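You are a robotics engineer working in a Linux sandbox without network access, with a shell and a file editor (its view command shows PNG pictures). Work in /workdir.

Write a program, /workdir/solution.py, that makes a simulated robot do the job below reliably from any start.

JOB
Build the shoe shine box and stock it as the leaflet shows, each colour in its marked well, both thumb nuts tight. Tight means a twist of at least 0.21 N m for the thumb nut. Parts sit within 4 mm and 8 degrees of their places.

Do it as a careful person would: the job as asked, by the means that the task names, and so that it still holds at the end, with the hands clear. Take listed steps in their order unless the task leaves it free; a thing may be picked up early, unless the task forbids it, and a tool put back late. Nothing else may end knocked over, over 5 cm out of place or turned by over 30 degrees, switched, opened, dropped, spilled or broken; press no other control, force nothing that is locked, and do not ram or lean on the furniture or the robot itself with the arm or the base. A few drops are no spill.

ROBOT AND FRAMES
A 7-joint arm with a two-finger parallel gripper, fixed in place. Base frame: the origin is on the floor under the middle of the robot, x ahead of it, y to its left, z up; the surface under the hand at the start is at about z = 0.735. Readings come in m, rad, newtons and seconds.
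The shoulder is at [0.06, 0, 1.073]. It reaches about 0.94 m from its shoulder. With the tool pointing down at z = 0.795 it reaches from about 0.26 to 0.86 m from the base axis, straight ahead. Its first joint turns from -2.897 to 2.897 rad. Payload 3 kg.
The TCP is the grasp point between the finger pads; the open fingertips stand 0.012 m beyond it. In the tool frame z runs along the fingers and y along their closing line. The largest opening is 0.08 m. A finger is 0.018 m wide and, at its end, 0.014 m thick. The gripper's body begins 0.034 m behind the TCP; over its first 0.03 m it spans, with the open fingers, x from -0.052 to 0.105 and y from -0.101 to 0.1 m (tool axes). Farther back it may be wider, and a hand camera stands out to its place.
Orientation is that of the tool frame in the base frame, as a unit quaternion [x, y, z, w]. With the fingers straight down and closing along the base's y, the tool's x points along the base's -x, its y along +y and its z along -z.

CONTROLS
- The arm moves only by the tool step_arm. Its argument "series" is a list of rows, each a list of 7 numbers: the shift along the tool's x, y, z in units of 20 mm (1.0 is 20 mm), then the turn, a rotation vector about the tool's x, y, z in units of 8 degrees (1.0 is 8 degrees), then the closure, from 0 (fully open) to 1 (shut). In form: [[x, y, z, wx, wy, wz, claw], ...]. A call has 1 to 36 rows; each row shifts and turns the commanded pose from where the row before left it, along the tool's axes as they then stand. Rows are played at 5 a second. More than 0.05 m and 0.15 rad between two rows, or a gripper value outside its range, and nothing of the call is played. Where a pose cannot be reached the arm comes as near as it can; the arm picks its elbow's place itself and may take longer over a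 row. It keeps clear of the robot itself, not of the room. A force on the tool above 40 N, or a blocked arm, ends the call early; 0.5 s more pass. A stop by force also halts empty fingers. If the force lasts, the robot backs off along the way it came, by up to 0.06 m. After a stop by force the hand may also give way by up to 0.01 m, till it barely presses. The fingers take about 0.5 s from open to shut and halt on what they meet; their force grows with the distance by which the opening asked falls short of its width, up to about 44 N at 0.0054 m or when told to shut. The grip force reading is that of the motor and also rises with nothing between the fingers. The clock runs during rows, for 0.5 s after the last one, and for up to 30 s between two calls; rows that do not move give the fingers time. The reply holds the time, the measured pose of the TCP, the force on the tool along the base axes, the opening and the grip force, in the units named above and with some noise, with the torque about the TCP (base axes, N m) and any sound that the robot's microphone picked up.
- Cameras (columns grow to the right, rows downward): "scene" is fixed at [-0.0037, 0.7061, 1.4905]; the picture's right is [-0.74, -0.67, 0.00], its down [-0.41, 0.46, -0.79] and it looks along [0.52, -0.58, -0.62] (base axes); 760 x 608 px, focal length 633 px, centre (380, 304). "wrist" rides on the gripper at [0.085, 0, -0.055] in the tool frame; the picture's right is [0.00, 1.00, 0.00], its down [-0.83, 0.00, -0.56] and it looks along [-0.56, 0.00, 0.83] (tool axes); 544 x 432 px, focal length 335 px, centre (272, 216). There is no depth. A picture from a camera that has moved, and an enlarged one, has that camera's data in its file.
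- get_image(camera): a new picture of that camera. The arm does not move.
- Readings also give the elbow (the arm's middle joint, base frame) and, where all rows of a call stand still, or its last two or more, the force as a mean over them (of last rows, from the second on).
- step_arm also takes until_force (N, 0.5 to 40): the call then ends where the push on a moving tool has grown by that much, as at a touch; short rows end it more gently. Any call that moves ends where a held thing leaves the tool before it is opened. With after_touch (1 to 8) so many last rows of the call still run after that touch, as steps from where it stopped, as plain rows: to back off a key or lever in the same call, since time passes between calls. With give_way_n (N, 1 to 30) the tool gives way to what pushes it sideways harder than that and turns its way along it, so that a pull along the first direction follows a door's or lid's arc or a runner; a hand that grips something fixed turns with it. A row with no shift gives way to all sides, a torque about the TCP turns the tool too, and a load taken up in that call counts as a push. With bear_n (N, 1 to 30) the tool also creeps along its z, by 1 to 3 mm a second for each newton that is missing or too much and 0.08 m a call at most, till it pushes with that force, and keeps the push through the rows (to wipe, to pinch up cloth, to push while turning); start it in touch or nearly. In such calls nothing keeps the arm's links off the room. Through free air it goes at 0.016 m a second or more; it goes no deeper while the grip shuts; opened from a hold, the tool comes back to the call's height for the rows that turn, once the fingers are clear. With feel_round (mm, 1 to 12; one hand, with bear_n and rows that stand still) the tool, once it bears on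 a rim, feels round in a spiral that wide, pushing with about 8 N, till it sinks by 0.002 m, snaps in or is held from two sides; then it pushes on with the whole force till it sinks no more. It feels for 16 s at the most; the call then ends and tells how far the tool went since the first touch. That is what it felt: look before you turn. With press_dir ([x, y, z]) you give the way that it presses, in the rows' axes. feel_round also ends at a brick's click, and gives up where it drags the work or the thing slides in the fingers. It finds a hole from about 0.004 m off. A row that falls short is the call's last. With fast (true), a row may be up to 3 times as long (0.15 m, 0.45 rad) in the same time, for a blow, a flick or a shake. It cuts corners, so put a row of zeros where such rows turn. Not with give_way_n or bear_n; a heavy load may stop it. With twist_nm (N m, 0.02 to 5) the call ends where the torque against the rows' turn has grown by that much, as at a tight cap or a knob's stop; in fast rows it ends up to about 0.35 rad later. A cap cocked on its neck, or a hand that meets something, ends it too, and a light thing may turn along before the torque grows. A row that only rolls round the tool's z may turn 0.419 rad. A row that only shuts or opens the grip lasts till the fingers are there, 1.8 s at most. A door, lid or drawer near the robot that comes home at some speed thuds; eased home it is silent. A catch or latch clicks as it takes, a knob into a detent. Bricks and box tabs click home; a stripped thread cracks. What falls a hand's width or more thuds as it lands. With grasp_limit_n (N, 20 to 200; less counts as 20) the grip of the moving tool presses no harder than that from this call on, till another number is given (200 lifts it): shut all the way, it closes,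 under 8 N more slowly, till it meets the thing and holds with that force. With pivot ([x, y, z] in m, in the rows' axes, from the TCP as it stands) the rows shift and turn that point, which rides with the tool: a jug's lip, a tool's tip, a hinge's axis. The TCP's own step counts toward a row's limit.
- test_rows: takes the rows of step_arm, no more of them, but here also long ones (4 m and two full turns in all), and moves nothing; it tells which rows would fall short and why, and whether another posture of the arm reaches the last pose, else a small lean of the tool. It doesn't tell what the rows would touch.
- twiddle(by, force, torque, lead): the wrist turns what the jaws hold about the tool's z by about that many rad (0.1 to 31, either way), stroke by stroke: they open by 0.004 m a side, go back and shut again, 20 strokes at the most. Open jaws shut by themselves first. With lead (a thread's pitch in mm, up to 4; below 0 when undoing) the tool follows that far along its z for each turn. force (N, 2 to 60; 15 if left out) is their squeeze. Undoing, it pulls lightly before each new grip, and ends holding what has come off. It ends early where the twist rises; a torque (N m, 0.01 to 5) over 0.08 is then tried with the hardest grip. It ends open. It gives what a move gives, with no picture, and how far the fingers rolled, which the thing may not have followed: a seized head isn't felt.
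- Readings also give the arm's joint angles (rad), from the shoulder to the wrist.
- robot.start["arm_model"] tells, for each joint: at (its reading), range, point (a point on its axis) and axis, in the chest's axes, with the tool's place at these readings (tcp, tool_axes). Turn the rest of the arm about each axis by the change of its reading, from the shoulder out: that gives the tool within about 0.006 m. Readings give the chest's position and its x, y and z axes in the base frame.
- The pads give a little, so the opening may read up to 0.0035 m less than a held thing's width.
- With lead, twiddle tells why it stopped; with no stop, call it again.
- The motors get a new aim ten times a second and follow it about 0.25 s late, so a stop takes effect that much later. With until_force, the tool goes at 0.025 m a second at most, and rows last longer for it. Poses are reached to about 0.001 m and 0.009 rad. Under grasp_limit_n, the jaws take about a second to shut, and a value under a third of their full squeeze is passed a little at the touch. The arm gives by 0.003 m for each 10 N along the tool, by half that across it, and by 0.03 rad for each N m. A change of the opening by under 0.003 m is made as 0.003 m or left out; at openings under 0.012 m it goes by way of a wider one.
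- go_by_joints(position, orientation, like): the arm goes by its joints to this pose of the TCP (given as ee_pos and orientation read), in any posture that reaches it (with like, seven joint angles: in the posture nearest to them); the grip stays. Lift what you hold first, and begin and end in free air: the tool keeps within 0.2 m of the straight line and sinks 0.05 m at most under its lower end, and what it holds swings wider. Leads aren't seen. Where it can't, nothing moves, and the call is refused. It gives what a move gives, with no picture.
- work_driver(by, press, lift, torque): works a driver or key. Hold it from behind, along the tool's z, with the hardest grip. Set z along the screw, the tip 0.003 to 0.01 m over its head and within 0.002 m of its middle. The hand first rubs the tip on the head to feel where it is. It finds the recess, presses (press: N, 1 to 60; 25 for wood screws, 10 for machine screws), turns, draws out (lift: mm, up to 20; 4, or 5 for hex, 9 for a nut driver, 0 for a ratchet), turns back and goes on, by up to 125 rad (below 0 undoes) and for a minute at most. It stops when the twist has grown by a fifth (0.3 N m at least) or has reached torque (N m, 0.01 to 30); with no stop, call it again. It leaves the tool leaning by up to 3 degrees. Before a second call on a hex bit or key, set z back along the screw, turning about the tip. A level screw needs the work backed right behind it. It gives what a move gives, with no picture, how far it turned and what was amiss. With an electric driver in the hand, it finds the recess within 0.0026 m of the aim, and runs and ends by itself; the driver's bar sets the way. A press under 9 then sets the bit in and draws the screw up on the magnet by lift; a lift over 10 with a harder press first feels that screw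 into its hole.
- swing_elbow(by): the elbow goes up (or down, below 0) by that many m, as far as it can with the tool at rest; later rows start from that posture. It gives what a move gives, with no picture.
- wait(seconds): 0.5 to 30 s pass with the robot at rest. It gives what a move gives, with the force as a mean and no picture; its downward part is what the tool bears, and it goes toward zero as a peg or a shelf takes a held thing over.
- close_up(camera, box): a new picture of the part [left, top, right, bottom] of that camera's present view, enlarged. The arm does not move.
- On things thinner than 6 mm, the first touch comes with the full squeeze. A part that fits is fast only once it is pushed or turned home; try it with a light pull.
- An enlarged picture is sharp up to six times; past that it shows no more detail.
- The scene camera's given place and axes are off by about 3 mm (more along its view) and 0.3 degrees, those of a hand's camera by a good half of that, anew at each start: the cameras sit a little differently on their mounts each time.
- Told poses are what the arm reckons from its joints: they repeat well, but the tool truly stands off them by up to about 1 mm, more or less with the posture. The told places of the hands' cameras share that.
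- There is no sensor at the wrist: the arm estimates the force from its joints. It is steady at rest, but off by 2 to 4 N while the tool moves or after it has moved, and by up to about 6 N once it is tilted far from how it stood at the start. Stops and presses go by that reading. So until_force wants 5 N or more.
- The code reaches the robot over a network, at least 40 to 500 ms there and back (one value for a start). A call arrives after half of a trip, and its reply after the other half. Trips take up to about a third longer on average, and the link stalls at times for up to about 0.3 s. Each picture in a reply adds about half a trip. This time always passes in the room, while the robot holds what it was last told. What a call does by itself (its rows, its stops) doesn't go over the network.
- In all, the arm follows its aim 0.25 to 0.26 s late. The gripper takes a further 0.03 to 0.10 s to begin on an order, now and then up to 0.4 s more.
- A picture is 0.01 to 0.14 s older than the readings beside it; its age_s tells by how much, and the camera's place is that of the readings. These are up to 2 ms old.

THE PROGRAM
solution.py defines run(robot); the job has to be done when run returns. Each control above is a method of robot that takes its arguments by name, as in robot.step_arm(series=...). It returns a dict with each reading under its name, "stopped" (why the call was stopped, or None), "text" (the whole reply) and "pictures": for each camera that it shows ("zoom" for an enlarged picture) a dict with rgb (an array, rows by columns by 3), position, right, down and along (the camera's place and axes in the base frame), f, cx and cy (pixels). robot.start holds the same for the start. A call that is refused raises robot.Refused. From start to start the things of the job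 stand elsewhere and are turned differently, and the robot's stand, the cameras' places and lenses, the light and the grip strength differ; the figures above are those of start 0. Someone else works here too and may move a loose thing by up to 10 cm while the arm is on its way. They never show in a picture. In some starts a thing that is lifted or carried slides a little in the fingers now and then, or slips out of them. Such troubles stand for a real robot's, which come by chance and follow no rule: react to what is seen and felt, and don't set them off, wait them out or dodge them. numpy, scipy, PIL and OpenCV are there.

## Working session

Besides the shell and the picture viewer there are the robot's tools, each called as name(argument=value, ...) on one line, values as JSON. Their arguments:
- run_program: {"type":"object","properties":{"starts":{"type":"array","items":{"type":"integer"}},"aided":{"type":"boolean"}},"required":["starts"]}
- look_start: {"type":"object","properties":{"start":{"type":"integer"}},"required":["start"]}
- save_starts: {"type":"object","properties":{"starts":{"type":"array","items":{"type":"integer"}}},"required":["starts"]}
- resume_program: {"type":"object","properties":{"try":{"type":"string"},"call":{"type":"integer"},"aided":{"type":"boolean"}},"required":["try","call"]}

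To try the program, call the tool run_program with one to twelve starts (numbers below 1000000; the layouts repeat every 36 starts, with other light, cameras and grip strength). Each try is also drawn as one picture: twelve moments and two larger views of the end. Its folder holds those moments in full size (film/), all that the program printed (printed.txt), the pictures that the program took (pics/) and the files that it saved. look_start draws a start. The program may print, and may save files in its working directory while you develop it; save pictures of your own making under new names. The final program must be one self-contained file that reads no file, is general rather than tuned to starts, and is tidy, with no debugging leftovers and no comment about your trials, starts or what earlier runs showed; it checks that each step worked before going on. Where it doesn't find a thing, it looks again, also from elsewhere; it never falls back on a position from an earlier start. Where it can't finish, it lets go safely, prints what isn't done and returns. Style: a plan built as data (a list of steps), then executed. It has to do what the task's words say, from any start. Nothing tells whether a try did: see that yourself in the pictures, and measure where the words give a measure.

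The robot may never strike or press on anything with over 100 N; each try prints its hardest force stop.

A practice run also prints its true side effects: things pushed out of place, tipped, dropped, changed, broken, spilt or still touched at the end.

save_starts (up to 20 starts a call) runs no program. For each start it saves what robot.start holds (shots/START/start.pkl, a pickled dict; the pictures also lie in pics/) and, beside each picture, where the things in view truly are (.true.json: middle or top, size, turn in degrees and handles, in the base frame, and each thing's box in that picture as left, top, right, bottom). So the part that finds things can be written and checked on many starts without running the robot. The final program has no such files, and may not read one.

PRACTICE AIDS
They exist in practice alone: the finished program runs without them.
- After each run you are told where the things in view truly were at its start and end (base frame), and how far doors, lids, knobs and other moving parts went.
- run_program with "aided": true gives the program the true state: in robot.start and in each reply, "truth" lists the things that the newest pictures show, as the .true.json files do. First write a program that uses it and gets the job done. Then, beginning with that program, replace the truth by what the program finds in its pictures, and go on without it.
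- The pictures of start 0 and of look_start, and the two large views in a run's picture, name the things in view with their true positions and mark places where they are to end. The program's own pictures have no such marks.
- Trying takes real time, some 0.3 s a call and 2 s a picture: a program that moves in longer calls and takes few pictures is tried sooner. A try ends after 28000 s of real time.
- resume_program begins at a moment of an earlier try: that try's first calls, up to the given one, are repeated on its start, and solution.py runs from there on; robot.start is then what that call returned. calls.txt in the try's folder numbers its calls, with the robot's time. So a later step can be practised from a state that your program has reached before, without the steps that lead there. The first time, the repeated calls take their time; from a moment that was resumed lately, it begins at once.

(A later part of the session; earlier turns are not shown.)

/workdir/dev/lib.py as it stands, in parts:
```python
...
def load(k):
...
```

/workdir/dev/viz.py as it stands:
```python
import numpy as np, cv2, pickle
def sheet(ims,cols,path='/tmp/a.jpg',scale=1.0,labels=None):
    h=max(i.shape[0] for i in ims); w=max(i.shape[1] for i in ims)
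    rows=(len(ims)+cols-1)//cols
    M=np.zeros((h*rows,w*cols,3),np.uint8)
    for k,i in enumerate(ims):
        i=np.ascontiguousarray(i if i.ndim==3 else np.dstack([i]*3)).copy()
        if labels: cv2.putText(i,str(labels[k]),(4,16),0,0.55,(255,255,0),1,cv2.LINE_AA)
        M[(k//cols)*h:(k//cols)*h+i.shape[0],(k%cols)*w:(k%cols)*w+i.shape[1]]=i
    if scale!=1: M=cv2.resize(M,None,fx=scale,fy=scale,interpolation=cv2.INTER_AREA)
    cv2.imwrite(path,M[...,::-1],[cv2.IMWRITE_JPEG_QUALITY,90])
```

```bash
cd /workdir && cat src/c_arm.py src/d_sight.py
```

```text
# ---------------------------------------------------------------------------------------------- the arm

class Chain:
    """Kinematics of the arm, for many postures at once."""

    REST = np.array([0, 0, 0, 2.2, 0, 1.0, 0])

    def __init__(self, model, chest):
        self.at, self.axes = np.array(model["at"]), unit(np.array(model["axis"]))
        self.points = np.array(model["point"]) + chest
        self.low, self.high = np.array(model["range"]).T
        self.tool = pose(np.array(model["tcp"]) + chest, Rotation.from_matrix(np.transpose(model["tool_axes"])).as_matrix())
        self.shoulder = self.points[0]
        self.cross = np.cross(np.eye(3), self.axes[:, None])

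    def forward(self, q):
        """Tool poses, and each joint's point and axis."""
        R, p = np.tile(np.eye(3), (len(q), 1, 1)), np.zeros((len(q), 3))
        points, axes = [], []
        for K, point, axis, angle in zip(self.cross, self.points, self.axes, (q - self.at).T[..., None, None]):
            points.append(R @ point + p)
            axes.append(R @ axis)
            R = R @ (np.eye(3) + np.sin(angle) * K + (1 - np.cos(angle)) * (K @ K))
            p = points[-1] - R @ point
        return pose(p, R) @ self.tool, np.stack(points, 1), np.stack(axes, 1)

    def solve(self, goals, q, rounds=25, relax=0.0):
        """Postures near q that reach the goals, and which of them do. Relax keeps the joints off their stops."""
        q = np.array(np.broadcast_to(q, (len(goals), 7)))
        for left in range(rounds, -1, -1):
            T, points, axes = self.forward(q)
            spins = 0.3 * turn_vector(goals[:, :3, :3] @ np.swapaxes(T[:, :3, :3], 1, 2))
            error = np.concatenate([goals[:, :3, 3] - T[:, :3, 3], spins], 1)
            if left == 0:
                return q, np.linalg.norm(error, axis=1) < 0.5 * MM
            J = np.concatenate([np.cross(axes, T[:, None, :3, 3] - points), 0.3 * axes], 2)
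            pull = np.maximum(self.low + 0.5 - q, 0) - np.maximum(q - self.high + 0.5, 0)
            pull[:, 2] -= 0.3 * q[:, 2]
            pull *= relax * (left > 5)
            rest = error - np.einsum("nij,ni->nj", J, pull)
            step = pull + (J @ np.linalg.solve(np.swapaxes(J, 1, 2) @ J + 2e-4 * np.eye(6), rest[..., None]))[..., 0]
            q = np.clip(q + step / np.maximum(1, np.abs(step).max(1, keepdims=True) / 0.4), self.low, self.high)

    def postures(self, goals):
        """An elbow-up posture for each goal, and how far its joints keep from their stops (below 0: no reach)."""
        best, room = np.zeros((len(goals), 7)), np.full(len(goals), -1.0)
        for roll in (0.0, 1.5, -1.5):
            todo = np.flatnonzero(room < 0.25)
            if len(todo) == 0:
                break
            q = np.tile(self.REST, (len(todo), 1))
            q[:, 0], q[:, 4] = heading(place(goals[todo], -0.2 * Z) - self.shoulder), roll
            off = np.swapaxes(self.forward(q)[0][:, :3, :3], 1, 2) @ goals[todo, :3, :3]
            twist = np.arctan2(off[:, 1, 0] - off[:, 0, 1], off[:, 0, 0] + off[:, 1, 1])
            middle = (self.low[6] + self.high[6]) / 2
            q[:, 6] = (twist - middle + np.pi) % (2 * np.pi) - np.pi + middle
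            q, reached = self.solve(goals[todo], q, 30, relax=0.4)
            found = np.where(reached, self.room(q), -1)
            better = found > room[todo]
            best[todo[better]], room[todo[better]] = q[better], found[better]
        return best, room

    def room(self, q):
        """The least angle left to a stop; a nearly straight elbow and a far swung one count as stops."""
        stops = np.minimum(q - self.low, self.high - q).min(-1)
        return np.minimum.reduce([stops, q[..., 3] - 0.55, 1.9 - np.abs(q[..., 2]), 1.9 - np.abs(q[..., 4]) + 0.6])


class Arm:
    """Moves the tool to poses. Rows are steps from the commanded pose, so that pose is kept beside the measured one."""

    def __init__(self, robot):
        self.robot = robot
        self.chain = Chain(robot.start["arm_model"], np.round(robot.start["chest position"], 3))
        self.claw = 0.0
        self.note(robot.start)
        self.aim = self.tool

    def note(self, reply):
        self.reply = reply
        self.q, self.gap = np.array(reply["joint angles"]), reply["finger_gap"]
        self.force = np.array(reply.get("mean force", reply["ft_force"]))
        told = Rotation.from_quat(reply["orientation"]).as_matrix()
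        finer = self.chain.forward(self.q[None])[0][0, :3, :3]
        self.tool = pose(reply["ee_pos"], finer if np.abs(finer - told).max() < 0.004 else told)
        return reply["stopped"]

    def call(self, control, **arguments):
        try:
            return self.note(getattr(self.robot, control)(**arguments))
        except self.robot.Refused as refusal:
            raise Trouble(f"{control} was refused: {refusal}") from None

    def follow(self, poses, **options):
        """Plays one row for each pose; returns why it stopped early, if it did."""
        for first in range(0, len(poses), 36):
            rows = []
            for T in poses[first:first + 36]:
                step = inverse(self.aim) @ T
                rows.append([*(step[:3, 3] / 0.02).tolist(), *(turn_vector(step[:3, :3]) / (8 * DEG)).tolist(), self.claw])
                self.aim = T
            try:
                stopped = self.call("step_arm", series=rows, **options)
            finally:
                distance, angle = gap_between(self.aim, self.tool)
                if distance > 2.5 * MM or angle > 0.02:
                    self.aim = self.tool
            if stopped:
                self.aim = self.tool
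                return stopped
        return None

    def move(self, goal, stride=0.03, rest=0, **options):
        """A straight move, eased in and out where it is long."""
        distance, angle = gap_between(self.aim, goal)
        count = int(np.ceil(max(distance / stride, angle / 0.12, 1)))
        shares = np.arange(1, count + 1) / count
        if stride > 0.01 and distance > 0.015:
            shares = np.concatenate([[0.35 / count], shares[:-1], [1 - 0.3 / count, 1]])
        return self.follow(between(self.aim, goal, np.append(shares, np.ones(rest))), **options)

    def jump(self, q):
        """Goes to a posture by the joints."""
        goal = self.chain.forward(q[None])[0][0]
        stopped = self.call("go_by_joints", position=goal[:3, 3].tolist(), like=q.tolist(),
                            orientation=Rotation.from_matrix(goal[:3, :3]).as_quat().tolist())
        self.aim = self.tool if stopped or gap_between(goal, self.tool)[0] > 2.5 * MM else goal
        return stopped

    def grip(self, gap, rows=1, **options):
        self.claw = float(np.clip(1 - gap / OPEN, 0, 1))
        return self.follow([self.aim] * rows, **options)

    def pause(self, seconds=0.5):
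        self.call("wait", seconds=seconds)



# ---------------------------------------------------------------------------------------------- seeing

def hand_pieces(tool, gap):
    """The hand as shapes with their poses."""
    return [(PALM, tool), *[(FINGER, tool @ spin(side) @ pose(gap / 2 * Y)) for side in (0, np.pi)]]


class View:
    """One picture of the hand camera."""

    def __init__(self, picture, tool, gap, mount):
        self.rgb, self.tool, self.gap = picture["rgb"], tool, gap
        self.f, self.centre = picture["f"], np.array([picture["cx"], picture["cy"]]) - 0.5
        axes = np.transpose([picture[name] for name in ("right", "down", "along")])
        self.pose = pose(picture["position"], Rotation.from_matrix(axes).as_matrix()) @ mount

    @property
    def eye(self):
        return self.pose[:3, 3]

    def project(self, points):
        lens = np.array([[self.f, 0, self.centre[0]], [0, self.f, self.centre[1]], Z]) @ inverse(self.pose)[:3]
        local = lens[:, :3].astype(points.dtype) @ points.reshape(-1, 3).T + lens[:, 3:].astype(points.dtype)
        return np.stack(local[:2] / np.maximum(local[2], MM), -1).reshape(points.shape[:-1] + (2,))

    def frames(self, pixels, border=2):
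        return ((pixels > border) & (pixels < np.array(self.rgb.shape[1::-1]) - 1 - border)).all(-1)

    def shows(self, points, blockers=()):
        """Which points lie in the picture, with neither the hand nor a blocker (shape, pose) in front."""
        seen = self.frames(self.project(points))
        for margin, pieces in ((1.5 * MM, hand_pieces(self.tool, self.gap)), (0.7 * MM, blockers)):
            for shape, T in pieces:
                seen[seen] = ~shape.hides(place(inverse(T), self.eye), carry(inverse(T), points[seen]), margin)
        return seen


def sample(image, pixels):
    """The image's values at pixels (rows, columns, 2)."""
    return cv2.remap(image, pixels.astype(np.float32), None, cv2.INTER_LINEAR, borderMode=cv2.BORDER_REPLICATE)


def sample_many(image, pixels):
    return np.concatenate([sample(image, pixels[first:first + 30000]) for first in range(0, len(pixels), 30000)])


Marks = namedtuple("Marks", "points across pixel offsets strengths")


def edge_marks(view, shape, T, blockers, reach):
    """For each visible edge point of the shape, the colour steps that the picture has within reach across the edge."""
    points, directions, printed = shape.edges(place(inverse(T), view.eye))
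    points, directions = carry(T, points), directions @ T[:3, :3].T
    seen = view.shows(points, blockers) & (np.linalg.norm(np.cross(unit(points - view.eye), directions), axis=1) > 0.25)
    points, directions, printed = points[seen], directions[seen], printed[seen]
    if len(points) == 0:
        return Marks(points, points, np.zeros(0), np.zeros((0, 31)), np.zeros((0, 31)))
    across = unit(np.cross(points - view.eye, directions))
    pixels = view.project(points)
    sideways, along = [(view.project(points + 0.1 * MM * way) - pixels) / (0.1 * MM) for way in (across, directions)]
    pixel = 1 / np.linalg.norm(sideways, axis=1)
    stride = np.maximum(reach / 16, 0.6 * pixel)[:, None]
    steps = np.arange(-18, 19)
    track = pixels[:, None] + (steps * stride)[..., None] * sideways[:, None]
    image = cv2.GaussianBlur(view.rgb.astype(np.float32), (0, 0), np.clip(np.median(stride[:, 0] / pixel), 0.7, 3))
    colours = np.mean([sample(image, track + k * unit(along)[:, None]) for k in (-2.4, -1.2, 0, 1.2, 2.4)], 0)
    slope, ridge = colours[:, 3:-1] - colours[:, 1:-3], colours[:, 2:-2] - (colours[:, 4:] + colours[:, :-4]) / 2
    change = np.linalg.norm(np.where(printed[:, None, None], ridge, slope), axis=2)
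    before, here, after = change[:, :-2], change[:, 1:-1], change[:, 2:]
    peak = (here > before) & (here >= after) & view.frames(track[:, 3:-3], 0)
    offsets = (steps[3:-3] + peak * 0.5 * (before - after) / np.minimum(before - 2 * here + after, -1e-6)) * stride
    contrast = (here / (4 + 0.06 * colours[:, 3:-3].mean(2))) ** 2
    return Marks(points, across, pixel, offsets, peak * contrast / (1 + contrast))


def agree(marks, slopes, leeway, start, reach):
    """The step that lays the edges on their marks, held towards start by the leeway of each of its values."""
    step = np.zeros(len(leeway))
    noise = np.hypot(0.6 * marks.pixel, 0.2 * MM)
    for share in (0.5, 0.35, 0.25, 0.18, 0.12, 0.12):
        spread = np.maximum(share * reach, 1.3 * noise)
        miss = marks.offsets - (slopes @ step)[:, None]
        belief = marks.strengths * np.exp(-0.5 * (miss / spread[:, None]) ** 2)
        belief = belief ** 2 / ((belief ** 2).sum(1, keepdims=True) + 0.05)
        weighted = slopes / (spread ** 2)[:, None]
        step = np.linalg.solve(weighted.T @ (slopes * belief.sum(1)[:, None]) + np.diag(leeway ** -2.0),
                               weighted.T @ (belief * marks.offsets).sum(1) + start / leeway ** 2)
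    miss = (marks.offsets - (slopes @ step)[:, None]) / (1.6 * noise[:, None])
    return step, (marks.strengths * np.exp(-0.5 * miss ** 2)).max(1)


def slopes_of(marks, T):
    """How far each edge point moves across its edge as the frame T is nudged."""
    return np.hstack([marks.across @ T[:3, :3], np.cross(marks.points - T[:3, 3], marks.across) @ T[:3, :3]])


def step_between(A, B):
    D = inverse(A) @ B
    return np.concatenate([D[:3, 3], turn_vector(D[:3, :3])])


def joined(marks):
    return Marks(*(np.concatenate(part) for part in zip(*marks)))


Fit = namedtuple("Fit", "pose quality count")


def fit(shape, T, views, leeway, blockers=(), reaches=(5, 3, 1.5, 1.5)):
    """The pose near T at which the shape's edges lie on those in the views, and the share of them that do.

    The leeway is in millimetres and degrees, along and about the shape's own axes through its middle.
    """
    leeway, centre = np.array(leeway) * np.repeat([MM, DEG], 3) + 1e-7, pose(shape.middle)
    first = T = T @ centre
    for reach in reaches:
        marks = joined(edge_marks(view, shape, T @ inverse(centre), blockers, reach * MM) for view in views)
        step, matches = agree(marks, slopes_of(marks, T), leeway, step_between(T, first), reach * MM)
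        T = nudged(T, step)
    return Fit(T @ inverse(centre), matches.sum() / (len(matches) + 3), len(matches))


def calibrate(T, views, blockers):
    """Fits the base together with the camera's place on its mount; corrects the views and returns both."""
    leeway = np.array([20, 20, 0.5, 0.02, 0.02, 10, 3, 3, 3, 0.3, 0.3, 0.3]) * np.tile(np.repeat([MM, DEG], 3), 2)
    first, mount = T, pose()
    for reach in np.array([8, 5, 3, 2, 1.5, 1.5]) * MM:
        marks = [edge_marks(view, BASE, T, blockers, reach) for view in views]
        slopes = np.concatenate([np.hstack([slopes_of(m, T), -slopes_of(m, view.pose)]) for m, view in zip(marks, views)])
        start = np.concatenate([step_between(T, first), step_between(mount, pose())])
        step, matches = agree(joined(marks), slopes, leeway, start, reach)
        T, mount = nudged(T, step[:6]), nudged(mount, step[6:])
        for view in views:
            view.pose = nudged(view.pose, step[6:])
    return Fit(T, matches.mean(), len(matches)), mount
```

```bash
cd /workdir && cat src/e_search.py src/f_things.py
```

```text
# ---------------------------------------------------------------------------------------------- searching

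# Each paint is a few tones, as mean and spread of (brightness, warmth, redness) against the bare table's.
PAINTS = {
    "wood": [((-0.03, -0.03, 0), (0.13, 0.035, 0.012)), ((-0.15, 0.03, 0), (0.16, 0.04, 0.014)),
             ((-0.35, 0.1, 0.05), (0.14, 0.04, 0.015)), ((-0.65, 0.11, 0.05), (0.17, 0.05, 0.02)),
             ((-0.5, 0.22, 0.11), (0.2, 0.07, 0.022)), ((-0.7, 0.1, 0.12), (0.2, 0.08, 0.022))],
    "black": [((-1.6, -0.25, 0.05), (0.45, 0.13, 0.035)), ((-0.8, -0.17, 0.02), (0.3, 0.09, 0.03))],
    "brown": [((-1.2, 0.25, 0.2), (0.4, 0.19, 0.047)), ((-0.4, 0, 0.13), (0.25, 0.11, 0.035))],
    "cream": [((0.1, -0.15, 0), (0.13, 0.04, 0.013)), ((-0.3, -0.08, 0), (0.22, 0.04, 0.016))],
    "white": [((0.22, -0.34, 0.03), (0.13, 0.04, 0.013)), ((-0.1, -0.29, 0.04), (0.2, 0.06, 0.015))],
    "blue": [((-0.7, -1.1, -0.03), (0.3, 0.28, 0.06))],
    "yellow": [((-0.4, 0.7, -0.22), (0.3, 0.2, 0.08))],
    "red": [((-0.8, 0.43, 0.66), (0.25, 0.13, 0.16))],
    "green": [((-0.65, -0.43, -0.57), (0.25, 0.15, 0.17))],
}


def paint_maps(view):
    """The picture's tones, and for each paint how likely (0 to 255) each pixel is to show it."""
    red, green, blue = np.moveaxis(np.log(cv2.GaussianBlur(view.rgb.astype(np.float32), (0, 0), 0.8) + 8), 2, 0)
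    tones = np.stack([green, red - blue, red - 1.6 * green + 0.6 * blue], -1)
    some = tones[::3, ::3].reshape(-1, 3)
    wood = some[(np.abs(some[:, 1] - 0.45) < 0.25) & (np.abs(some[:, 2] + 0.05) < 0.08)]
    wood = wood if len(wood) > 100 else some
    tones -= np.median(wood[wood[:, 0] >= np.percentile(wood[:, 0], 60)], 0)
    odds = {paint: sum((1 + (((tones - np.float32(mean)) / np.float32(spread)) ** 2).sum(-1) / 8) ** -5 / np.float32(np.prod(spread))
                       for mean, spread in known) for paint, known in PAINTS.items()}
    odds["wood"] *= 2
    total = sum(odds.values()) + 0.3
    return (tones / (0.25, 0.12, 0.08)).astype(np.float16), {paint: (255 * value / total).astype(np.uint8) for paint, value in odds.items()}


class Survey:
    """Several views of one stretch of table, searched for things."""

    def __init__(self, views):
        self.views = views
        self.tones, self.paints = zip(*map(paint_maps, views))
        self.clear = [self._clear(view) for view in views]
        self.random = np.random.default_rng(0)
        spots = np.array([view.eye + view.pose[:3, 2] * (TABLE - view.eye[2]) / view.pose[2, 2] for view in views])
        self.xs, self.ys = (np.arange(low - 0.35, high + 0.35, 4 * MM) for low, high in zip(spots.min(0), spots.max(0)[:2]))

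    @staticmethod
    def _clear(view):
        """1 for the pixels that no finger hides."""
        clear = np.ones(view.rgb.shape[:2], np.float32)
        for finger, T in hand_pieces(view.tool, view.gap)[1:]:
            pixels = view.project(carry(T, finger.skin + 2 * MM * finger.normals))
            cv2.fillConvexPoly(clear, cv2.convexHull(pixels.astype(np.int32)), 0)
        return cv2.copyMakeBorder(clear[1:-1, 1:-1], 1, 1, 1, 1, cv2.BORDER_CONSTANT, value=0)

    def _plane(self, height):
        return np.stack(np.broadcast_arrays(self.xs, self.ys[:, None], TABLE + height), -1).astype(np.float32)

    def _slants(self, height):
        """The edges that the views show on a level plane, as strength times (cos, sin) of twice their angle."""
        total, count = 0, 1.0
        for view, clear in zip(self.views, self.clear):
            pixels = view.project(self._plane(height))
            image = np.log(sample(cv2.GaussianBlur(view.rgb, (0, 0), 1.2), pixels).astype(np.float32) + 30)
            dx, dy = (cv2.Sobel(image, cv2.CV_32F, *way) for way in ((1, 0), (0, 1)))
            slant = np.stack([(dy * dy - dx * dx).sum(2), -2 * (dx * dy).sum(2)], -1)
            seen = cv2.erode(sample(clear, pixels), np.ones((3, 3)))[..., None]
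            total, count = total + seen * slant / (np.linalg.norm(slant, axis=2, keepdims=True) + 0.5), count + seen
        return cv2.GaussianBlur(total / count, (0, 0), 0.6)

    def by_outline(self, shape, heights=(0,), avoid=(), count=5):
        """The level poses, at one of the heights and clear of the poses to avoid, at which the level edges match best."""
        points, directions, _ = shape.edges(Z)
        lying = np.abs(directions[:, 2]) < 0.01
        points, directions, half = points[lying], directions[lying], int(np.linalg.norm(shape.high[:2]) / (4 * MM)) + 2
        tiers = np.round(points[:, 2] / (4 * MM)) * 4 * MM
        found, taken = [], sum(np.linalg.norm(self._plane(0) - T[:3, 3], axis=2) < 0.22 for T in avoid)
        for height in heights:
            fields = {tier: cv2.split(self._slants(height + tier)) for tier in np.unique(tiers) if (tiers == tier).sum() > 40}
            for yaw in around(120):
                cells = np.round(carry(spin(yaw), points)[:, :2] / (4 * MM)).astype(int) + half
                angles, score = 2 * (heading(directions) + yaw), np.float32(-1e3 * taken)
                for tier, field_pair in fields.items():
                    for slants, wanted in zip(field_pair, (np.cos(angles), np.sin(angles))):
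                        kernel = np.zeros((2 * half + 1,) * 2, np.float32)
                        kernel[cells[tiers == tier, 1], cells[tiers == tier, 0]] = wanted[tiers == tier]
                        score = score + cv2.filter2D(slants, -1, kernel, borderType=cv2.BORDER_CONSTANT)
                for _ in range(2):
                    _, best, _, (column, row) = cv2.minMaxLoc(score)
                    found.append((best, flat(self.xs[column], self.ys[row], yaw, TABLE + height)))
                    cv2.circle(score, (column, row), 15, -1e3, -1)
        scores, poses = (np.array(part) for part in zip(*found))
        return poses[leaders(carry(poses, np.array([shape.low, shape.high])), scores, 0.03, count)]

    def _likeness(self, shape, poses, images, width):
        """How clearly the paint ends at the shape's outline, looking this far to either side, for each pose."""
        scores, count = 0, 0.7
        points, first, second = np.moveaxis(self.random.permutation(shape.rims)[:250 if width > 3 * MM else None], 1, 0).astype(np.float32)
        inward, poses = min(width, 0.15 * np.median(shape.high - shape.low)), poses.astype(np.float32)
        for view, image, clear in zip(self.views, images, self.clear):
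            eyes = place(inverse(poses), view.eye).astype(np.float32)
            a, b = (eyes @ normals.T - (normals * points).sum(1) for normals in (first, second))
            which, rim = np.nonzero((a * b < 0) | (np.arange(len(points)) == 0))
            outward = unit(first[rim] * np.abs(b[which, rim, None]) + second[rim] * np.abs(a[which, rim, None]))
            at, outward = (np.einsum("nij,nj->ni", poses[which, :3, :3], v) for v in (points[rim], outward))
            pixels = view.project((at + poses[which, :3, 3])[:, None] + np.float32([[-inward], [width]]) * outward[:, None])
            values = sample_many(image, pixels)
            step, seen = values[:, 0] - values[:, 1], sample_many(clear, pixels[:, :1])[:, 0]
            contrast = np.einsum("ni,ni->n", step[:, :3], step[:, :3])
            merit = 0.45 * step[:, 3] + 0.15 * values[:, 0, 3] + 0.4 * contrast / (1 + contrast)
            total, shown, merit = (np.bincount(which, v, len(poses)) for v in (None, seen, seen * merit))
            weight = np.clip(2 * shown / total - 0.5, 0, 1)
            scores, count = scores + weight * merit / (shown + 1e-9), count + weight
        return scores / count

    def spots(self, shape, paint, count):
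        """The points in space at which the views agree on a patch of the paint."""
        width = np.median(shape.high - shape.low) / (4 * MM)
        heights = np.arange(0.012, max(shape.high[2], 0.04) + 0.005, 0.009)
        layers = []
        for height in heights:
            total, seen = 0, 1.0
            for view, paints, clear in zip(self.views, self.paints, self.clear):
                pixels = view.project(self._plane(height))
                image, shown = sample(paints[paint], pixels).astype(np.float32), sample(clear, pixels)
                patch = cv2.blur(image, (3, 3)) - cv2.blur(image, (int(1.5 * width) * 2 + 1,) * 2)
                total, seen = total + shown * np.sqrt(np.maximum(patch, 0)), seen + shown
            layers.append(total / seen)
        best, layer = np.max(layers, 0), np.argmax(layers, 0)
        spots = []
        for _ in range(count):
            column, row = cv2.minMaxLoc(best)[3]
            spots.append((self.xs[column], self.ys[row], TABLE + heights[layer[row, column]]))
            cv2.circle(best, (column, row), int(max(width, 7)), 0, -1)
        return np.array(spots)

    def by_paint(self, look, paint, spots, count):
        """The poses near the spots, low over the table, at which the look's outline suits the paint best."""
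        shape, size = look.shape, look.shape.high - look.shape.low
        images = [np.dstack([tones, (0.65 * paints[paint] + 0.35 * (255 - paints["wood"])) / 255]).astype(np.float32)
                  for tones, paints in zip(self.tones, self.paints)]
        tries = 40 + 4 * len(look.attitudes)
        poses = pose(np.repeat(spots, tries, 0), np.resize(look.attitudes, (tries * len(spots), 3, 3)))
        poses = poses @ pose(-shape.middle + self.random.uniform(-0.35, 0.35, (len(poses), 3)) * size)
        ends = shape.middle + np.outer((-0.5, 0.5), size[2] * Z if len(shape.profile) else size * X)
        strides = np.geomspace(max(0.01, 0.13 * np.median(size)), MM, 8 + int(size.max() / 0.05))
        for stride in strides:
            lowest = (poses[:, 2, :3] @ shape.corners.T).min(1) + poses[:, 2, 3] - TABLE - shape.low[2]
            poses[:, 2, 3] += np.clip(lowest, -MM, look.highest) - lowest
            scores = self._likeness(shape, poses, images, MM + 0.45 * stride) - 2 * np.clip(lowest - 0.01, 0, 0.02)
            kept = leaders(carry(poses, ends), scores, 0.015 + 0.03 * (stride < 2 * MM), count + int(min(stride, 0.01) / MM))
            best = poses[kept], scores[kept]
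            steps = self.random.normal(size=(len(kept), 24, 6)) * stride
            steps *= np.concatenate([0.35 + np.minimum(size, 0.2) / 0.1, 1.4 * np.array(look.sway) / size.max()])
            steps[:, 0] = 0
            poses = (nudged((poses[kept] @ pose(shape.middle))[:, None], steps) @ pose(-shape.middle)).reshape(-1, 4, 4)
        return best

    def share(self, shape, T, paint):
        """How much of what the views show of the shape has the paint."""
        total, count = 0, 1e-6
        points, normals = carry(T, shape.skin), shape.normals @ T[:3, :3].T
        for view, paints, clear in zip(self.views, self.paints, self.clear):
            pixels = view.project(points)[None]
            weight = np.maximum((normals * unit(view.eye - points)).sum(1) - 0.3, 0) * sample(clear, pixels)[0]
            total, count = total + weight @ sample(paints[paint], pixels)[0] / 255, count + weight.sum()
        return total / count


def leaders(marks, scores, apart, count):
    """The indices of the best scores whose marks (points) lie apart."""
    scores, kept = scores.copy(), []
    while len(kept) < count and scores.max() > -np.inf:
        kept.append(scores.argmax())
        scores[np.linalg.norm(marks - marks[kept[-1]], axis=2).max(1) < apart] = -np.inf
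    return kept


# ---------------------------------------------------------------------------------------------- the things

# A look is one way in which a thing may stand or lie: the piece of it that shows its paint, the attitudes to
# start from, how freely these vary about its three axes, and how high it may rest.
Look = namedtuple("Look", "shape attitudes sway highest", defaults=[0.037])


def tipped(degrees, count):
    return np.concatenate([turn(np.outer(around(count), Z)) @ turn(angle * DEG * X) for angle in degrees])


def disc_looks(shape):
    return [Look(shape, tipped([0], 1), (0, 0, 0)), Look(shape, tipped([18], 8), (0.5, 0.5, 0))]


def stick_looks(top, shape):
    return [Look(top, tipped([0], 1), (0, 0, 0)), Look(shape, tipped([65, 80, 90], 24), (1, 1, 0))]


def panel_looks(shape):
    return [Look(shape, tipped([0], 48), (0, 0, 1)), Look(shape, tipped([-90, -25, 25, 90], 36), (3, 1, 1))]


def holds(grips, tilts, depths, flips=(0,), ease=30):
    """Tool poses in a part's frame and their costs, from points (x, z) to grip and the depths of these in the fingers."""
    grip, tilt, depth, flip = grid(range(len(grips)), tilts, depths, flips)
    x, z = np.array(grips)[grip].T
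    poses = flat(x * MM, 0, flip * np.pi, z * MM) @ pose(R=tool_axes(0 * tilt, tilt * DEG)) @ pose(np.outer(-depth * MM, Z))
    return poses, np.minimum((tilt / ease) ** 2, 1.5 + np.abs(tilt) / 30) + (x / 45) ** 2 + (depth - min(depths)) / 5 + grip / 20


@dataclass(eq=False)
class Kind:
    """A kind of part. Its seat takes it from entry above its place on; it may be let go as much as a drop too high."""
    name: str
    shape: Shape
    looks: list
    holds: tuple
    width: float
    entry: float
    drops: tuple = (0,)
    spins: int = 1

    @property
    def round(self):
        return len(self.shape.profile) > 0

    def leeway(self, millimetres, degrees):
        return [millimetres] * 3 + [degrees, degrees, 0 if self.round else degrees]


ALL_TILTS = np.array([0, *np.outer([10, 20, 30, 40, 50, 60, 75, 90, 110, 130, 150, 180], (1, -1)).ravel()])
SOME_TILTS = ALL_TILTS[:7]

TINS = Kind("tin", TIN, disc_looks(LID), holds([(0, 14), (0, 16), (0, 10.5)], ALL_TILTS, (5, 8)), 44 * MM, 7.7 * MM, (0, 3 * MM), 24)
BOTTLES = Kind("bottle", BOTTLE, stick_looks(BOTTLE, BOTTLE), holds([(0, 83)], ALL_TILTS, (3, 7)), 21 * MM, 17 * MM, (0,), 24)
DAUBERS = Kind("dauber", DAUBER, stick_looks(BRUSH, DAUBER), holds([(0, 65)], ALL_TILTS, (3, 7, 9)), 24 * MM, 17 * MM, (0,), 24)
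NUTS = Kind("thumb nut", NUT, disc_looks(NUT), holds([(0, 10.5)], ALL_TILTS, (7, 9)), 29.5 * MM, 17 * MM, (0,), 24)
SIDES = Kind("side panel", SIDE, panel_looks(SIDE),
             holds([(x, z) for z in (36, 43) for x in (24, -24, 34, -34, 46, -46)], SOME_TILTS, (3, 6), (0, 1)), 8 * MM, 55 * MM,
             (0, 4 * MM))
DIVIDERS = Kind("divider", DIVIDER, panel_looks(DIVIDER), holds([(x, z) for z in (40, 46) for x in (0, 21, -21)], SOME_TILTS, (3, 7)),
                8 * MM, 52 * MM, (0, 4 * MM, 8 * MM, 12 * MM), 2)
ENDS = Kind("end panel", END, panel_looks(END), holds([(x, z) for z in (110, 117) for x in (0, 18, -18, 24, -24)], SOME_TILTS, (3, 6)),
            8 * MM, 55 * MM, (0, 4 * MM), 2)
RESTS = Kind("foot rest", REST, [], holds([(x, 6) for x in (0, 20, -20)], SOME_TILTS, (6,), (0, 1)), 54 * MM, 29 * MM)


@dataclass(eq=False)
class Thing:
    kind: Kind
    paint: str
    pose: np.ndarray = None
    done: bool = False

    def __str__(self):
        return f"{self.paint} {self.kind.name}"


Find = namedtuple("Find", "merit kind paint pose")


def overlap(shape, T, others):
    """The share of the shape's core that lies inside any of the others (shape, pose)."""
    points = carry(T, shape.skin[::3] - 3.5 * MM * shape.normals[::3])
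    return max([np.mean(other.distance(carry(inverse(U), points)) < 0) for other, U in others], default=0)


def finds(survey, kind, paint, known):
    """What may be a thing of this kind and paint in the survey, apart from the known things (shape, pose)."""
    spots = survey.spots(kind.shape, paint, 12 if kind.round else 16)
    for look in kind.looks:
        for T, likeness in zip(*survey.by_paint(look, paint, spots, 3)):
            if likeness > 0.2 and overlap(kind.shape, T, known) < 0.45:
                twins = [T, T @ spin(np.pi)] if kind is SIDES else [T]
                best = max((fit(kind.shape, U, survey.views, kind.leeway(4, 6 if any(look.sway[:2]) else 1), reaches=(4, 3, 2))
                            for U in twins), key=lambda f: f.quality)
                yield Find(likeness + best.quality + 0.5 * survey.share(look.shape, best.pose, paint), kind, paint, best.pose)


def identify(survey, wanted, known):
    """Gives poses to those of the wanted things that the survey shows, the most evident first."""
    taken = []
    found = [find for kind, paint in dict.fromkeys((t.kind, t.paint) for t in wanted) for find in finds(survey, kind, paint, known)]
    for find in sorted(found, key=lambda f: -f.merit):
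        thing = next((t for t in wanted if t.pose is None and (t.kind, t.paint) == (find.kind, find.paint)), None)
        if thing and find.merit > 0.9 and overlap(find.kind.shape, find.pose, known) < 0.45 and overlap(find.kind.shape, find.pose, taken) < 0.05:
            thing.pose = find.pose
            thing.merit = find.merit
            taken.append((find.kind.shape, find.pose))
    return found
```

```bash
cd /workdir && cat src/g_plan.py dev/lib.py dev/e4.py dev/tfind.py dev/both.sh
```

```text
# ---------------------------------------------------------------------------------------------- planning

HIGH = TABLE + 0.19
SLACK = 3.5 * MM


def hand_points(gap):
    """Points of the hand in the tool's frame, and the room that each one takes."""
    rows = [np.column_stack([carry(T, shape.skin), np.full(len(shape.skin), 0 if shape is FINGER else 2 * MM)])
            for shape, T in [*hand_pieces(pose(), gap), (CAMERA, pose())]]
    wrist = np.array([(0, 0, -150, 48), (0, -58, -135, 40), (0, 55, -122, 18)]) * MM
    return np.concatenate([*rows, wrist])


def part_points(shape):
    return np.column_stack([shape.skin[::3], np.zeros(len(shape.skin[::3]))])


def clearance(poses, spheres, solids, floor=TABLE, within=0.012):
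    """For each pose, the least distance of its spheres (x, y, z, radius) from the floor and the solids (shape, pose)."""
    least = np.zeros(len(poses))
    for first in range(0, len(poses), 200):
        some = poses[first:first + 200].astype(np.float32)
        x, y, z = (some[:, i, :3] @ spheres[:, :3].T.astype(np.float32) + some[:, i, 3:] for i in range(3))
        room = np.minimum(z - floor - spheres[:, 3], within)
        reach = (spheres[:, 3] + within).astype(np.float32)
        for shape, T in solids:
            low, high = np.percentile(carry(T, shape.corners), (0, 100), axis=0).astype(np.float32)
            at = np.nonzero((z < high[2] + reach) & (x > low[0] - reach) & (x < high[0] + reach)
                            & (y > low[1] - reach) & (y < high[1] + reach))
            points, radii = carry(inverse(T), np.column_stack([x[at], y[at], z[at]])), spheres[at[1], 3]
            for group in (radii < 5 * MM, radii >= 5 * MM):
                if group.any():
                    where = at[0][group], at[1][group]
                    room[where] = np.minimum(room[where], shape.distance(points[group], within + radii[group].max()) - radii[group])
        least[first:first + 200] = room.min(1)
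    return least


def arm_clearance(chain, q, solids):
    """The least distance of the forearm and the wrist from the table and the solids."""
    joints = chain.forward(q)[1]
    centres = np.stack([joints[:, 6], *[joints[:, 4] + share * (joints[:, 3] - joints[:, 4]) for share in (0, 0.3, 0.6)]], 1)
    return clearance(pose(centres.reshape(-1, 3)), np.array([[0, 0, 0, 0.075]]), solids, within=0.03).reshape(-1, 4).min(1)


def way_up(tools):
    """The direction nearest to straight up in which the open fingers slide off what they straddle."""
    closing = tools[..., :3, 1]
    return unit(Z - closing * closing[..., 2:])


def rise(tools, spheres, least):
    """How far each tool has to rise for its spheres to pass over everything."""
    lowest = (tools[..., 2, :3] @ spheres[:, :3].T - spheres[:, 3]).min(-1) + tools[..., 2, 3]
    return np.maximum(HIGH - lowest, least)


def stances(chain, tools, gap, solids, lift):
    """The cost of standing at each tool pose, having come down from lift above it, and the posture up there."""
    costs, postures = np.full(len(tools), np.inf), np.zeros((len(tools), 7))
    lean = np.arcsin(tools[:, 2, 0])
    ok = np.flatnonzero((tools[:, 2, 2] < -0.3) & (np.abs(tools[:, 2, 1]) < 0.65))
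    room = clearance(tools[ok], hand_points(gap), solids)
    ok, room = ok[room > 0.8 * MM], room[room > 0.8 * MM]
    if len(ok):
        q, joints = chain.postures(tools[ok])
        ok, room, q, joints = (v[joints > 0.05] for v in (ok, room, q, joints))
    if len(ok):
        postures[ok], reached = chain.solve(shifted(tools[ok], lift * way_up(tools[ok])), q, 12)
        joints = np.minimum(joints, chain.room(postures[ok]))
        cost = (3 * np.maximum(1 - room / (6 * MM), 0) ** 2 + 0.4 * (1 - room / 0.012) + 5 * np.maximum(1 - joints / 0.45, 0) ** 2
                + 0.03 * (q[:, 6] ** 2 + q[:, 4] ** 2) + 1 + tools[ok, 2, 2] + 2 * np.minimum(lean[ok], 0) ** 2)
        costs[ok] = np.where(reached & (joints > 0.05) & (arm_clearance(chain, q, solids) > 5 * MM), cost, np.inf)
    return costs, postures


def column_clear(tool, gap, solids):
    tools = shifted(tool, np.outer(np.array([8, 18, 32, 50, 75, 110]) * MM, way_up(tool)))
    return clearance(tools, hand_points(gap), solids).min() > 0.5 * MM


Choice = namedtuple("Choice", "cost hold tool goal drop")


def placements(chain, kind, hold, goals, solids, drops):
    """The cost of each hold (first axis) for putting the part at each goal, with the tool poses and drops for it."""
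    tools = goals @ hold[:, None]
    costs, chosen = np.full(tools.shape[:2], np.inf), np.zeros(tools.shape[:2])
    for drop in drops:
        todo = costs > 2
        cost = stances(chain, shifted(tools[todo], drop * Z), kind.width + 2 * SLACK, solids, 0.17)[0] + drop / (5 * MM)
        chosen[todo] = np.where(cost < costs[todo], drop, chosen[todo])
        costs[todo] = np.minimum(cost, costs[todo])
    return costs, shifted(tools, chosen[..., None] * Z), chosen


def best_placement(costs, tools, kind, solids):
    for index in np.argsort(costs)[:12]:
        if np.isfinite(costs[index]) and column_clear(tools[index], kind.width + 2 * SLACK, solids):
            return index
    return None


Move = namedtuple("Move", "cost tool gap")


def plan_pick(chain, thing, goals, goal_costs, solids, drops, upright=False):
    """The best way to take the thing so that it can be put at one of the goals, or None."""
    kind = thing.kind
    hold, hold_costs = kind.holds
    tools = thing.pose @ spin(around(kind.spins)) @ hold[:, None]
    usable = (tools[..., 2, 2].min(1) < -0.3) & ((goals @ hold[:, None])[..., 2, 2].min(1) < -0.3)
    usable &= clearance(hold, hand_points(kind.width + 2 * SLACK), [(kind.shape, pose())], floor=-1) > 1.5 * MM
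    usable &= (hold[:, 2, 2] < -0.999) | (not upright)
    best = None
    for limit in (0.8, 2, 3.5, 5, 20):
        batch = np.flatnonzero(usable & (hold_costs < limit))
        usable[batch] = False
        picks = tools[batch].reshape(-1, 4, 4)
        options = []
        for slack, extra in ((7 * MM, 0), (SLACK, 1.5)) if len(batch) else ():
            cost = stances(chain, picks, kind.width + 2 * slack, solids, 0.19)[0] + extra
            options.append(np.where(picks[:, 2, 0] > -0.45, cost, np.inf).reshape(len(batch), -1))
        live = np.isfinite(np.min(options, (0, 2))) if options else np.zeros(0, bool)
        if live.any():
            batch, options = batch[live], np.array(options)[:, live]
            costs, ends, _ = placements(chain, kind, hold[batch], goals, solids, drops)
            costs += goal_costs
            totals = options + (costs.min(1) + hold_costs[batch])[:, None]
            for index in np.argsort(totals, axis=None)[:25]:
                narrow, row, turned = np.unravel_index(index, totals.shape)
                move = Move(totals.flat[index], tools[batch[row], turned], kind.width + 2 * (SLACK if narrow else 7 * MM))
                if not move.cost < (best.cost if best else np.inf):
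                    break
                if column_clear(move.tool, move.gap, solids) and best_placement(costs[row], ends[row], kind, solids) is not None:
                    best = move
        if best and best.cost < limit + 1.2:
            break
    return best


def route(chain, start, goal, spheres, solids, floor):
    """Postures that lead from start to goal, raised and drawn in as far as needed to pass everything."""
    best = None
    for shoulder, elbow in ((0, 0), (0.12, 0), (0.3, 0.15), (0.5, 0.4), (0.8, 0.7)):
        offset = np.array([0, -shoulder, 0, elbow, 0, 0, 0])
        stops = np.clip([start, start + offset, goal + offset, goal] if shoulder else [start, goal], chain.low + 0.02, chain.high - 0.02)
        path = np.concatenate([np.linspace(a, b, 3 + int(np.abs(b - a).max() / 0.06)) for a, b in zip(stops, stops[1:])])
        room = np.minimum(clearance(chain.forward(path)[0], spheres, solids, floor, 0.03), arm_clearance(chain, path, solids))
        margin = room.min() - min(0.025, 0.8 * room[0], 0.8 * room[-1], room[0] - MM, room[-1] - MM)
        if best is None or margin > best[0]:
            best = margin, stops
        if margin >= 0:
            break
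    if best[0] < -0.015:
        raise Trouble("there is no clear way for the arm")
    return [q for a, b in zip(best[1], best[1][1:]) for q in legs(chain, a, b)]


def legs(chain, a, b):
    """Splits a move of the joints till each leg keeps the tool near a straight line."""
    points = chain.forward(np.linspace(a, b, 9))[0][:, :3, 3]
    off = points - np.linspace(points[0], points[-1], 9)
    if np.linalg.norm(off, axis=1).max() < 0.1 and points[:, 2].min() > points[[0, -1], 2].min() - 0.03:
        return [b]
    return legs(chain, a, (a + b) / 2) + legs(chain, (a + b) / 2, b)
import sys,pickle,glob,time,os
sys.path.insert(0,'/workdir/dev')
from viz import *
for _f in sorted(glob.glob('/workdir/src/[a-y]_*.py')): exec(compile(open(_f).read(),_f,'exec'))
np.set_printoptions(precision=3,suppress=True,linewidth=170)
def logs():
    return {int(f.split('start')[1].split('/')[0]):f for f in sorted(glob.glob('/workdir/runs/01[0-3]*/log.pkl'))}
def load(k):
    L=pickle.load(open(logs()[k],'rb')); V=[]
    for p in L:
        v=View(p,p['T'],p['gap'],pose()); v.tag=p['tag']; V.append(v)
    truth=[]
    for p in L:
        for t in p['truth'] or []:
            if not any(t['name']==u['name'] and np.allclose(t['centre'],u['centre'],atol=.004) for u in truth): truth.append(t)
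    return V,truth
def draw(view,things,blockers=(),scale=1):
    im=cv2.resize(view.rgb,None,fx=scale,fy=scale,interpolation=cv2.INTER_CUBIC)
    for shape,T in things:
        p=carry(T,shape.edges(place(inverse(T),view.eye))[0]); p=p[view.shows(p,blockers)]
        for u in (view.project(p)+.5)*scale-.5: cv2.circle(im,(int(u[0]*16),int(u[1]*16)),12,(0,255,0),-1,cv2.LINE_AA,4)
    return im
def ortho_img(view,T,xs,ys,z=0):
    P=np.stack(np.broadcast_arrays(xs[None,:],ys[:,None],z),-1)
    px=view.project(carry(T,P.reshape(-1,3)).reshape(P.shape))
    return sample(view.rgb,px)*view.frames(px)[...,None].astype(np.uint8)
def calibrated(k):
    V,truth=load(k)
    b=[t for t in truth if t['name']=='shine box base'][0]
    B=flat(*b['centre'][:2],b['yaw']*DEG)
    C=[v for v in V if v.tag[-1]!='z']
    f,m=calibrate(B,C,[])
    for v in V:
        if v not in C: v.pose=v.pose@m
    return V,truth,f,m
def crop(v,c,things=(),r=0.055,n=200):
    u=v.project(c); h=r*v.f/np.linalg.norm(c-v.eye); s=n/(2*h)
    im=cv2.warpAffine(v.rgb,np.array([[s,0,n/2-s*u[0]],[0,s,n/2-s*u[1]]]),(n,n),flags=cv2.INTER_CUBIC)
    for S,T in things:
        p=carry(T,S.edges(place(inverse(T),v.eye))[0])
        for w in (v.project(p)-u)*s+n/2: cv2.circle(im,(int(w[0]*16),int(w[1]*16)),8,(0,255,0),-1,cv2.LINE_AA,4)
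    return im
import pickle
OPEN=0.08
def run(robot):
    arm=Arm(robot); log=[]
    def look(target,yaw,elev,dist):
        R=tool_axes(yaw,elev-34.2*DEG)
        return pose(np.array(target)-dist*(R@[-0.562,0,0.827])-R@[0.085,0,-0.055],R)
    def pic(tag,box=None):
        r=robot.get_image(camera='wrist') if box is None else robot.close_up(camera='wrist',box=box)
        p=dict(list(r['pictures'].values())[0]); p.update(T=arm.tool,tag=tag,gap=arm.gap,q=arm.q,truth=r.get('truth')); log.append(p)
    def go(T,tag):
        q,room=arm.chain.postures(T[None])
        if room[0]<0.03: return False
        try: arm.jump(q[0])
        except Trouble as e: print(tag,e); return False
        arm.pause()
        if np.abs(arm.q-q[0]).max()>0.3: print('posture differs',tag,np.round(arm.q-q[0],2))
        return True
    b=[t for t in robot.start['truth'] if t['name']=='shine box base'][0]
    B=flat(*b['centre'][:2],b['yaw']*DEG); sh=arm.chain.shoulder; by=b['yaw']*DEG
    a0=heading(arm.tool[:3,3]-sh)
    arm.move(shifted(arm.tool,(1.15-arm.tool[2,3])*Z))
    for da in (0,-40,40):
        a=a0+da*DEG
        if go(look([*(sh+0.58*level(a))[:2],TABLE],a,20*DEG,0.58),'sweep'): pic('sweep')
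    for u in (-0.37,):
        c=place(B,[u,0,0.03]); a=heading(c-sh)
        for dy,el in ((0,30),(40,12),(-55,15)):
            if go(look(c,a+dy*DEG,el*DEG,0.42),'rack'):
                pic('rack'); pic('rackz',[120,70,424,312])
    c=place(B,[0,0,0.03])
    for dy,el in ((180,30),(90,5),(90,45),(0,30)):
        if go(look(c,by+dy*DEG,el*DEG,0.30),'base'):
            pic('base'); pic('basez',[136,108,408,324])
    for u,v,dy,el in ((0.3,0,-45,30),(0.33,0.12,0,25),(0.33,-0.1,0,5),(0.35,0.0,45,25),(0.2,0.1,20,10)):
        c=place(B,[u,v,0.02]); a=heading(c-sh)
        if any(go(look(c,a+dy*DEG,(el+k)*DEG,0.42),'stock') for k in (0,10,20)):
            pic('stock')
            for x in (0,272):
                for y in (0,216): pic('stockz',[x,y,x+272,y+216])
    pickle.dump(log,open('log.pkl','wb'))
import sys; sys.path.insert(0,'/workdir/dev')
from lib import *
LB=pickle.load(open('/workdir/dev/labels.pkl','rb'))
NM={'tin':'polish tin'}
def main():
  for k in [int(a) for a in sys.argv[1:]] or logs():
    V,truth=load(k); B,m,res=LB[k]
    for v in V: v.pose=v.pose@m
    t0=time.time(); print('==',k,end=' ')
    S=Survey([v for v in V if v.tag=='sweep' or v.tag=='stock'])
    Ts,sc=S.by_paint(Look(LEAFLET_FOOT,turn(np.outer(heading(B[:3,0])+np.linspace(-.6,.6,9),Z)),(0,0,1),0),'white',S._plane(.05)[10::15,10::15].reshape(-1,3),5)
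    fs=[fit(LEAFLET,T,S.views,[8,8,0,0,0,3],reaches=(8,5,3)) for T in Ts]; fs.sort(key=lambda f:-f.quality); D=inverse(B)@fs[0].pose
    print('leaflet',D[:2,3],round(heading(D[:3,0])/DEG),sc.round(2),[round(float(f.quality),2) for f in fs],round(time.time()-t0,1))
    for tag,W in (('stock',[Thing(K,c) for K in(TINS,DAUBERS) for c in('black','brown','cream')]+[Thing(BOTTLES,'blue'),Thing(BOTTLES,'white'),Thing(NUTS,'yellow'),Thing(NUTS,'yellow')]),('rack',[Thing(SIDES,'red'),Thing(SIDES,'red'),Thing(DIVIDERS,'yellow'),Thing(ENDS,'green'),Thing(ENDS,'green')])):
        S=Survey([v for v in V if v.tag==tag]); F=identify(S,W,[(BASE,B),(LEAFLET,fs[0].pose)])
        for t in W:
            name='thumb nut' if t.kind is NUTS else f"{t.paint} {NM.get(t.kind.name,t.kind.name)}"
            if t.pose is None: print(name,'MISSING',[round(float(f.merit),2) for f in F if (f.kind,f.paint)==(t.kind,t.paint)],end=' | '); continue
            c=place(t.pose,t.kind.shape.middle)
            d=min((np.linalg.norm(u['centre']-c)*1000,abs(u['tilt']-angle_between(Z,t.pose[:3,2])/DEG)) for u in truth if u['name']==name)
            nx=max([f.merit for f in F if (f.kind,f.paint)==(t.kind,t.paint) and all(u.pose is None or np.linalg.norm(place(f.pose,f.kind.shape.middle)-place(u.pose,u.kind.shape.middle))>.04 for u in W)],default=0)
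            print(f"{t.paint[:3]}{t.kind.name[:3]} {t.merit*100:.0f}/{nx*100:.0f}({d[0]:.0f},{d[1]:.0f})",end=' ')
            if t.kind is SIDES: print('c%+.0f'%(inverse(B)@t.pose)[0,1],end=' ')
    print(round(time.time()-t0,1))
main()
export OMP_NUM_THREADS=1 OPENBLAS_NUM_THREADS=1; python $1 1 13 25 29 33 > /tmp/o1 2>&1 & python $1 7 10 11 12 > /tmp/o2 2>&1; wait; cat /tmp/o1 /tmp/o2
```

```bash
cd /workdir && cat dev/viz.py; ls runs; cat start0/pics/000_scene.json; ls shots/0 shots/0/pics; python -c "
import json
for t in json.load(open('shots/0/pics/000_scene.true.json')): print(t)" 2>&1 | head -40; time sh dev/both.sh dev/tfind.py
```

```text
import numpy as np, cv2, pickle
def sheet(ims,cols,path='/tmp/a.jpg',scale=1.0,labels=None):
    h=max(i.shape[0] for i in ims); w=max(i.shape[1] for i in ims)
    rows=(len(ims)+cols-1)//cols
    M=np.zeros((h*rows,w*cols,3),np.uint8)
    for k,i in enumerate(ims):
        i=np.ascontiguousarray(i if i.ndim==3 else np.dstack([i]*3)).copy()
        if labels: cv2.putText(i,str(labels[k]),(4,16),0,0.55,(255,255,0),1,cv2.LINE_AA)
        M[(k//cols)*h:(k//cols)*h+i.shape[0],(k%cols)*w:(k%cols)*w+i.shape[1]]=i
    if scale!=1: M=cv2.resize(M,None,fx=scale,fy=scale,interpolation=cv2.INTER_AREA)
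    cv2.imwrite(path,M[...,::-1],[cv2.IMWRITE_JPEG_QUALITY,90])
003_start0
004_start0
005_start13
006_start0
007_start0
008_start0
009_start0
010_start1
010_start13
011_start10
011_start11
011_start12
011_start15
011_start21
011_start25
011_start26
011_start29
011_start30
011_start33
011_start7
{"position": [-0.0037, 0.7061, 1.4905], "right": [-0.7448, -0.6673, 0.0], "down": [-0.4132, 0.4612, -0.7852], "along": [0.5239, -0.5848, -0.6193], "f": 633.4, "cx": 380.0, "cy": 304.0, "age_s": 0.097}shots/0:
pics
start.pkl

shots/0/pics:
000_scene.json
000_scene.png
000_scene.true.json
000_wrist.json
000_wrist.png
000_wrist.true.json
time_s
things
== 1 leaflet [-0.054  0.249] -5 [0.33 0.24 0.21] [0.8, 0.41, 0.29] 14.1
blatin 156/74(3,1) brotin 96/0(3,1) cretin 128/0(2,10) bladau 133/77(2,1) brodau 121/67(1,1) credau 134/69(2,3) blubot 149/0(2,0) whibot 169/101(1,2) yelthu 181/0(1,6) yelthu 174/0(116,1) redsid 163/0(2,1) c-1 redsid 158/0(1,0) c-1 yeldiv 181/0(2,1) greend 168/0(1,0) greend 148/0(2,1) 31.2
== 13 leaflet [-0.062  0.134] 0 [0.37 0.29 0.27] [0.78, 0.35, 0.32] 17.2
blatin 156/0(1,3) brotin 139/0(1,3) cretin 149/0(2,2) bladau 155/94(1,2) brodau 144/83(2,2) credau 108/83(1,2) blubot 162/0(1,0) whibot 172/94(2,0) yelthu 177/0(185,11) yelthu 176/0(2,1) redsid 183/0(2,2) c-0 redsid 169/0(2,0) c-1 yeldiv 190/0(3,0) greend 174/112(2,0) greend 170/112(2,0) 31.2
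== 25 leaflet [-0.03   0.195] -6 [0.44 0.35 0.33] [0.81, 0.47, 0.46] 19.6
blatin 129/81(3,3) brotin 123/70(2,2) cretin 170/0(2,2) bladau 127/75(5,2) brodau 129/70(1,1) credau 103/68(1,0) blubot 149/83(2,1) whibot 180/96(2,1) yelthu 180/0(164,1) yelthu 158/0(1,3) redsid 167/130(1,2) c-1 redsid 161/130(2,1) c-1 yeldiv 193/0(2,2) greend 171/112(1,0) greend 167/112(2,0) 36.2
== 29 leaflet [0.108 0.222] -3 [0.47 0.34 0.34] [0.84, 0.49, 0.49] 18.0
blatin 169/97(2,3) brotin 118/87(2,1) cretin 177/0(2,0) bladau 149/91(2,1) brodau 141/97(1,1) credau 98/73(2,1) blubot 155/0(2,0) whibot 121/120(20,39) yelthu 189/0(2,2) yelthu 188/0(204,2) redsid 167/140(1,1) c-1 redsid 164/140(1,0) c-1 yeldiv 189/0(2,0) greend 177/0(1,0) greend 171/0(1,0) 38.6
== 33 leaflet [-0.059  0.206] 4 [0.4  0.3  0.26] [0.81, 0.48, 0.47] 20.9
blatin 162/0(2,2) brotin 138/86(1,1) cretin 143/0(2,19) bladau 156/84(2,3) brodau 143/77(2,1) credau 126/81(2,1) blubot 158/0(2,0) whibot 177/106(1,0) yelthu 186/0(1,3) yelthu 164/0(246,52) redsid 175/138(1,1) c-1 redsid 162/138(1,0) c-1 yeldiv 194/0(2,1) greend 182/116(2,0) greend 175/116(2,0) 45.8
== 7 leaflet [-0.006  0.228] -9 [0.44 0.34 0.31] [0.89, 0.51, 0.47] 17.4
blatin 158/61(0,1) brotin 130/0(1,1) cretin 165/0(2,17) bladau 148/100(1,1) brodau 147/85(1,1) credau 115/71(1,1) blubot 166/0(1,0) whibot 180/99(1,0) yelthu 185/0(158,1) yelthu 183/0(1,2) redsid 173/139(1,0) c-1 redsid 167/139(1,0) c-1 yeldiv 197/0(1,0) greend 187/0(1,0) greend 167/0(1,0) 34.3
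== 10 leaflet [0.01  0.189] -4 [0.5  0.34 0.33] [0.89, 0.45, 0.44] 14.4
blatin 152/0(1,1) brotin 135/79(4,6) cretin 177/0(1,1) bladau 157/88(3,1) brodau 143/81(2,1) credau 133/79(1,0) blubot 163/0(2,0) whibot 173/104(1,0) yelthu 193/0(1,1) yelthu 191/0(1,2) redsid 177/0(2,1) c-1 redsid 165/0(1,0) c-1 yeldiv 198/0(1,0) greend 182/112(1,0) greend 182/112(1,0) 30.9
== 11 leaflet [0.057 0.187] -2 [0.52 0.37 0.35] [0.85, 0.47, 0.47] 16.2
blatin 159/0(2,1) brotin 136/0(2,1) cretin 184/0(2,1) bladau 155/89(2,2) brodau 142/82(2,2) credau 110/84(1,1) blubot 164/64(1,0) whibot 161/106(2,0) yelthu 186/0(165,3) yelthu 184/0(1,1) redsid 172/0(1,1) c-1 redsid 171/0(2,0) c-1 yeldiv 193/0(2,0) greend 179/0(2,0) greend 178/0(2,0) 33.5
== 12 leaflet [0.1   0.173] 4 [0.48 0.36 0.36] [0.87, 0.52, 0.47] 26.7
blatin 178/0(2,4) brotin 142/75(2,2) cretin 160/0(2,0) bladau 158/92(1,1) brodau 135/79(1,1) credau 114/72(1,1) blubot 159/68(1,1) whibot 178/120(1,0) yelthu 191/0(1,2) yelthu 187/0(57,1) redsid 174/0(1,1) c-1 redsid 171/0(2,0) c-1 yeldiv 195/0(1,0) greend 182/110(1,0) greend 168/110(1,0) 50.3
real	3m6.343s
user	4m45.638s
sys	0m24.946s
```

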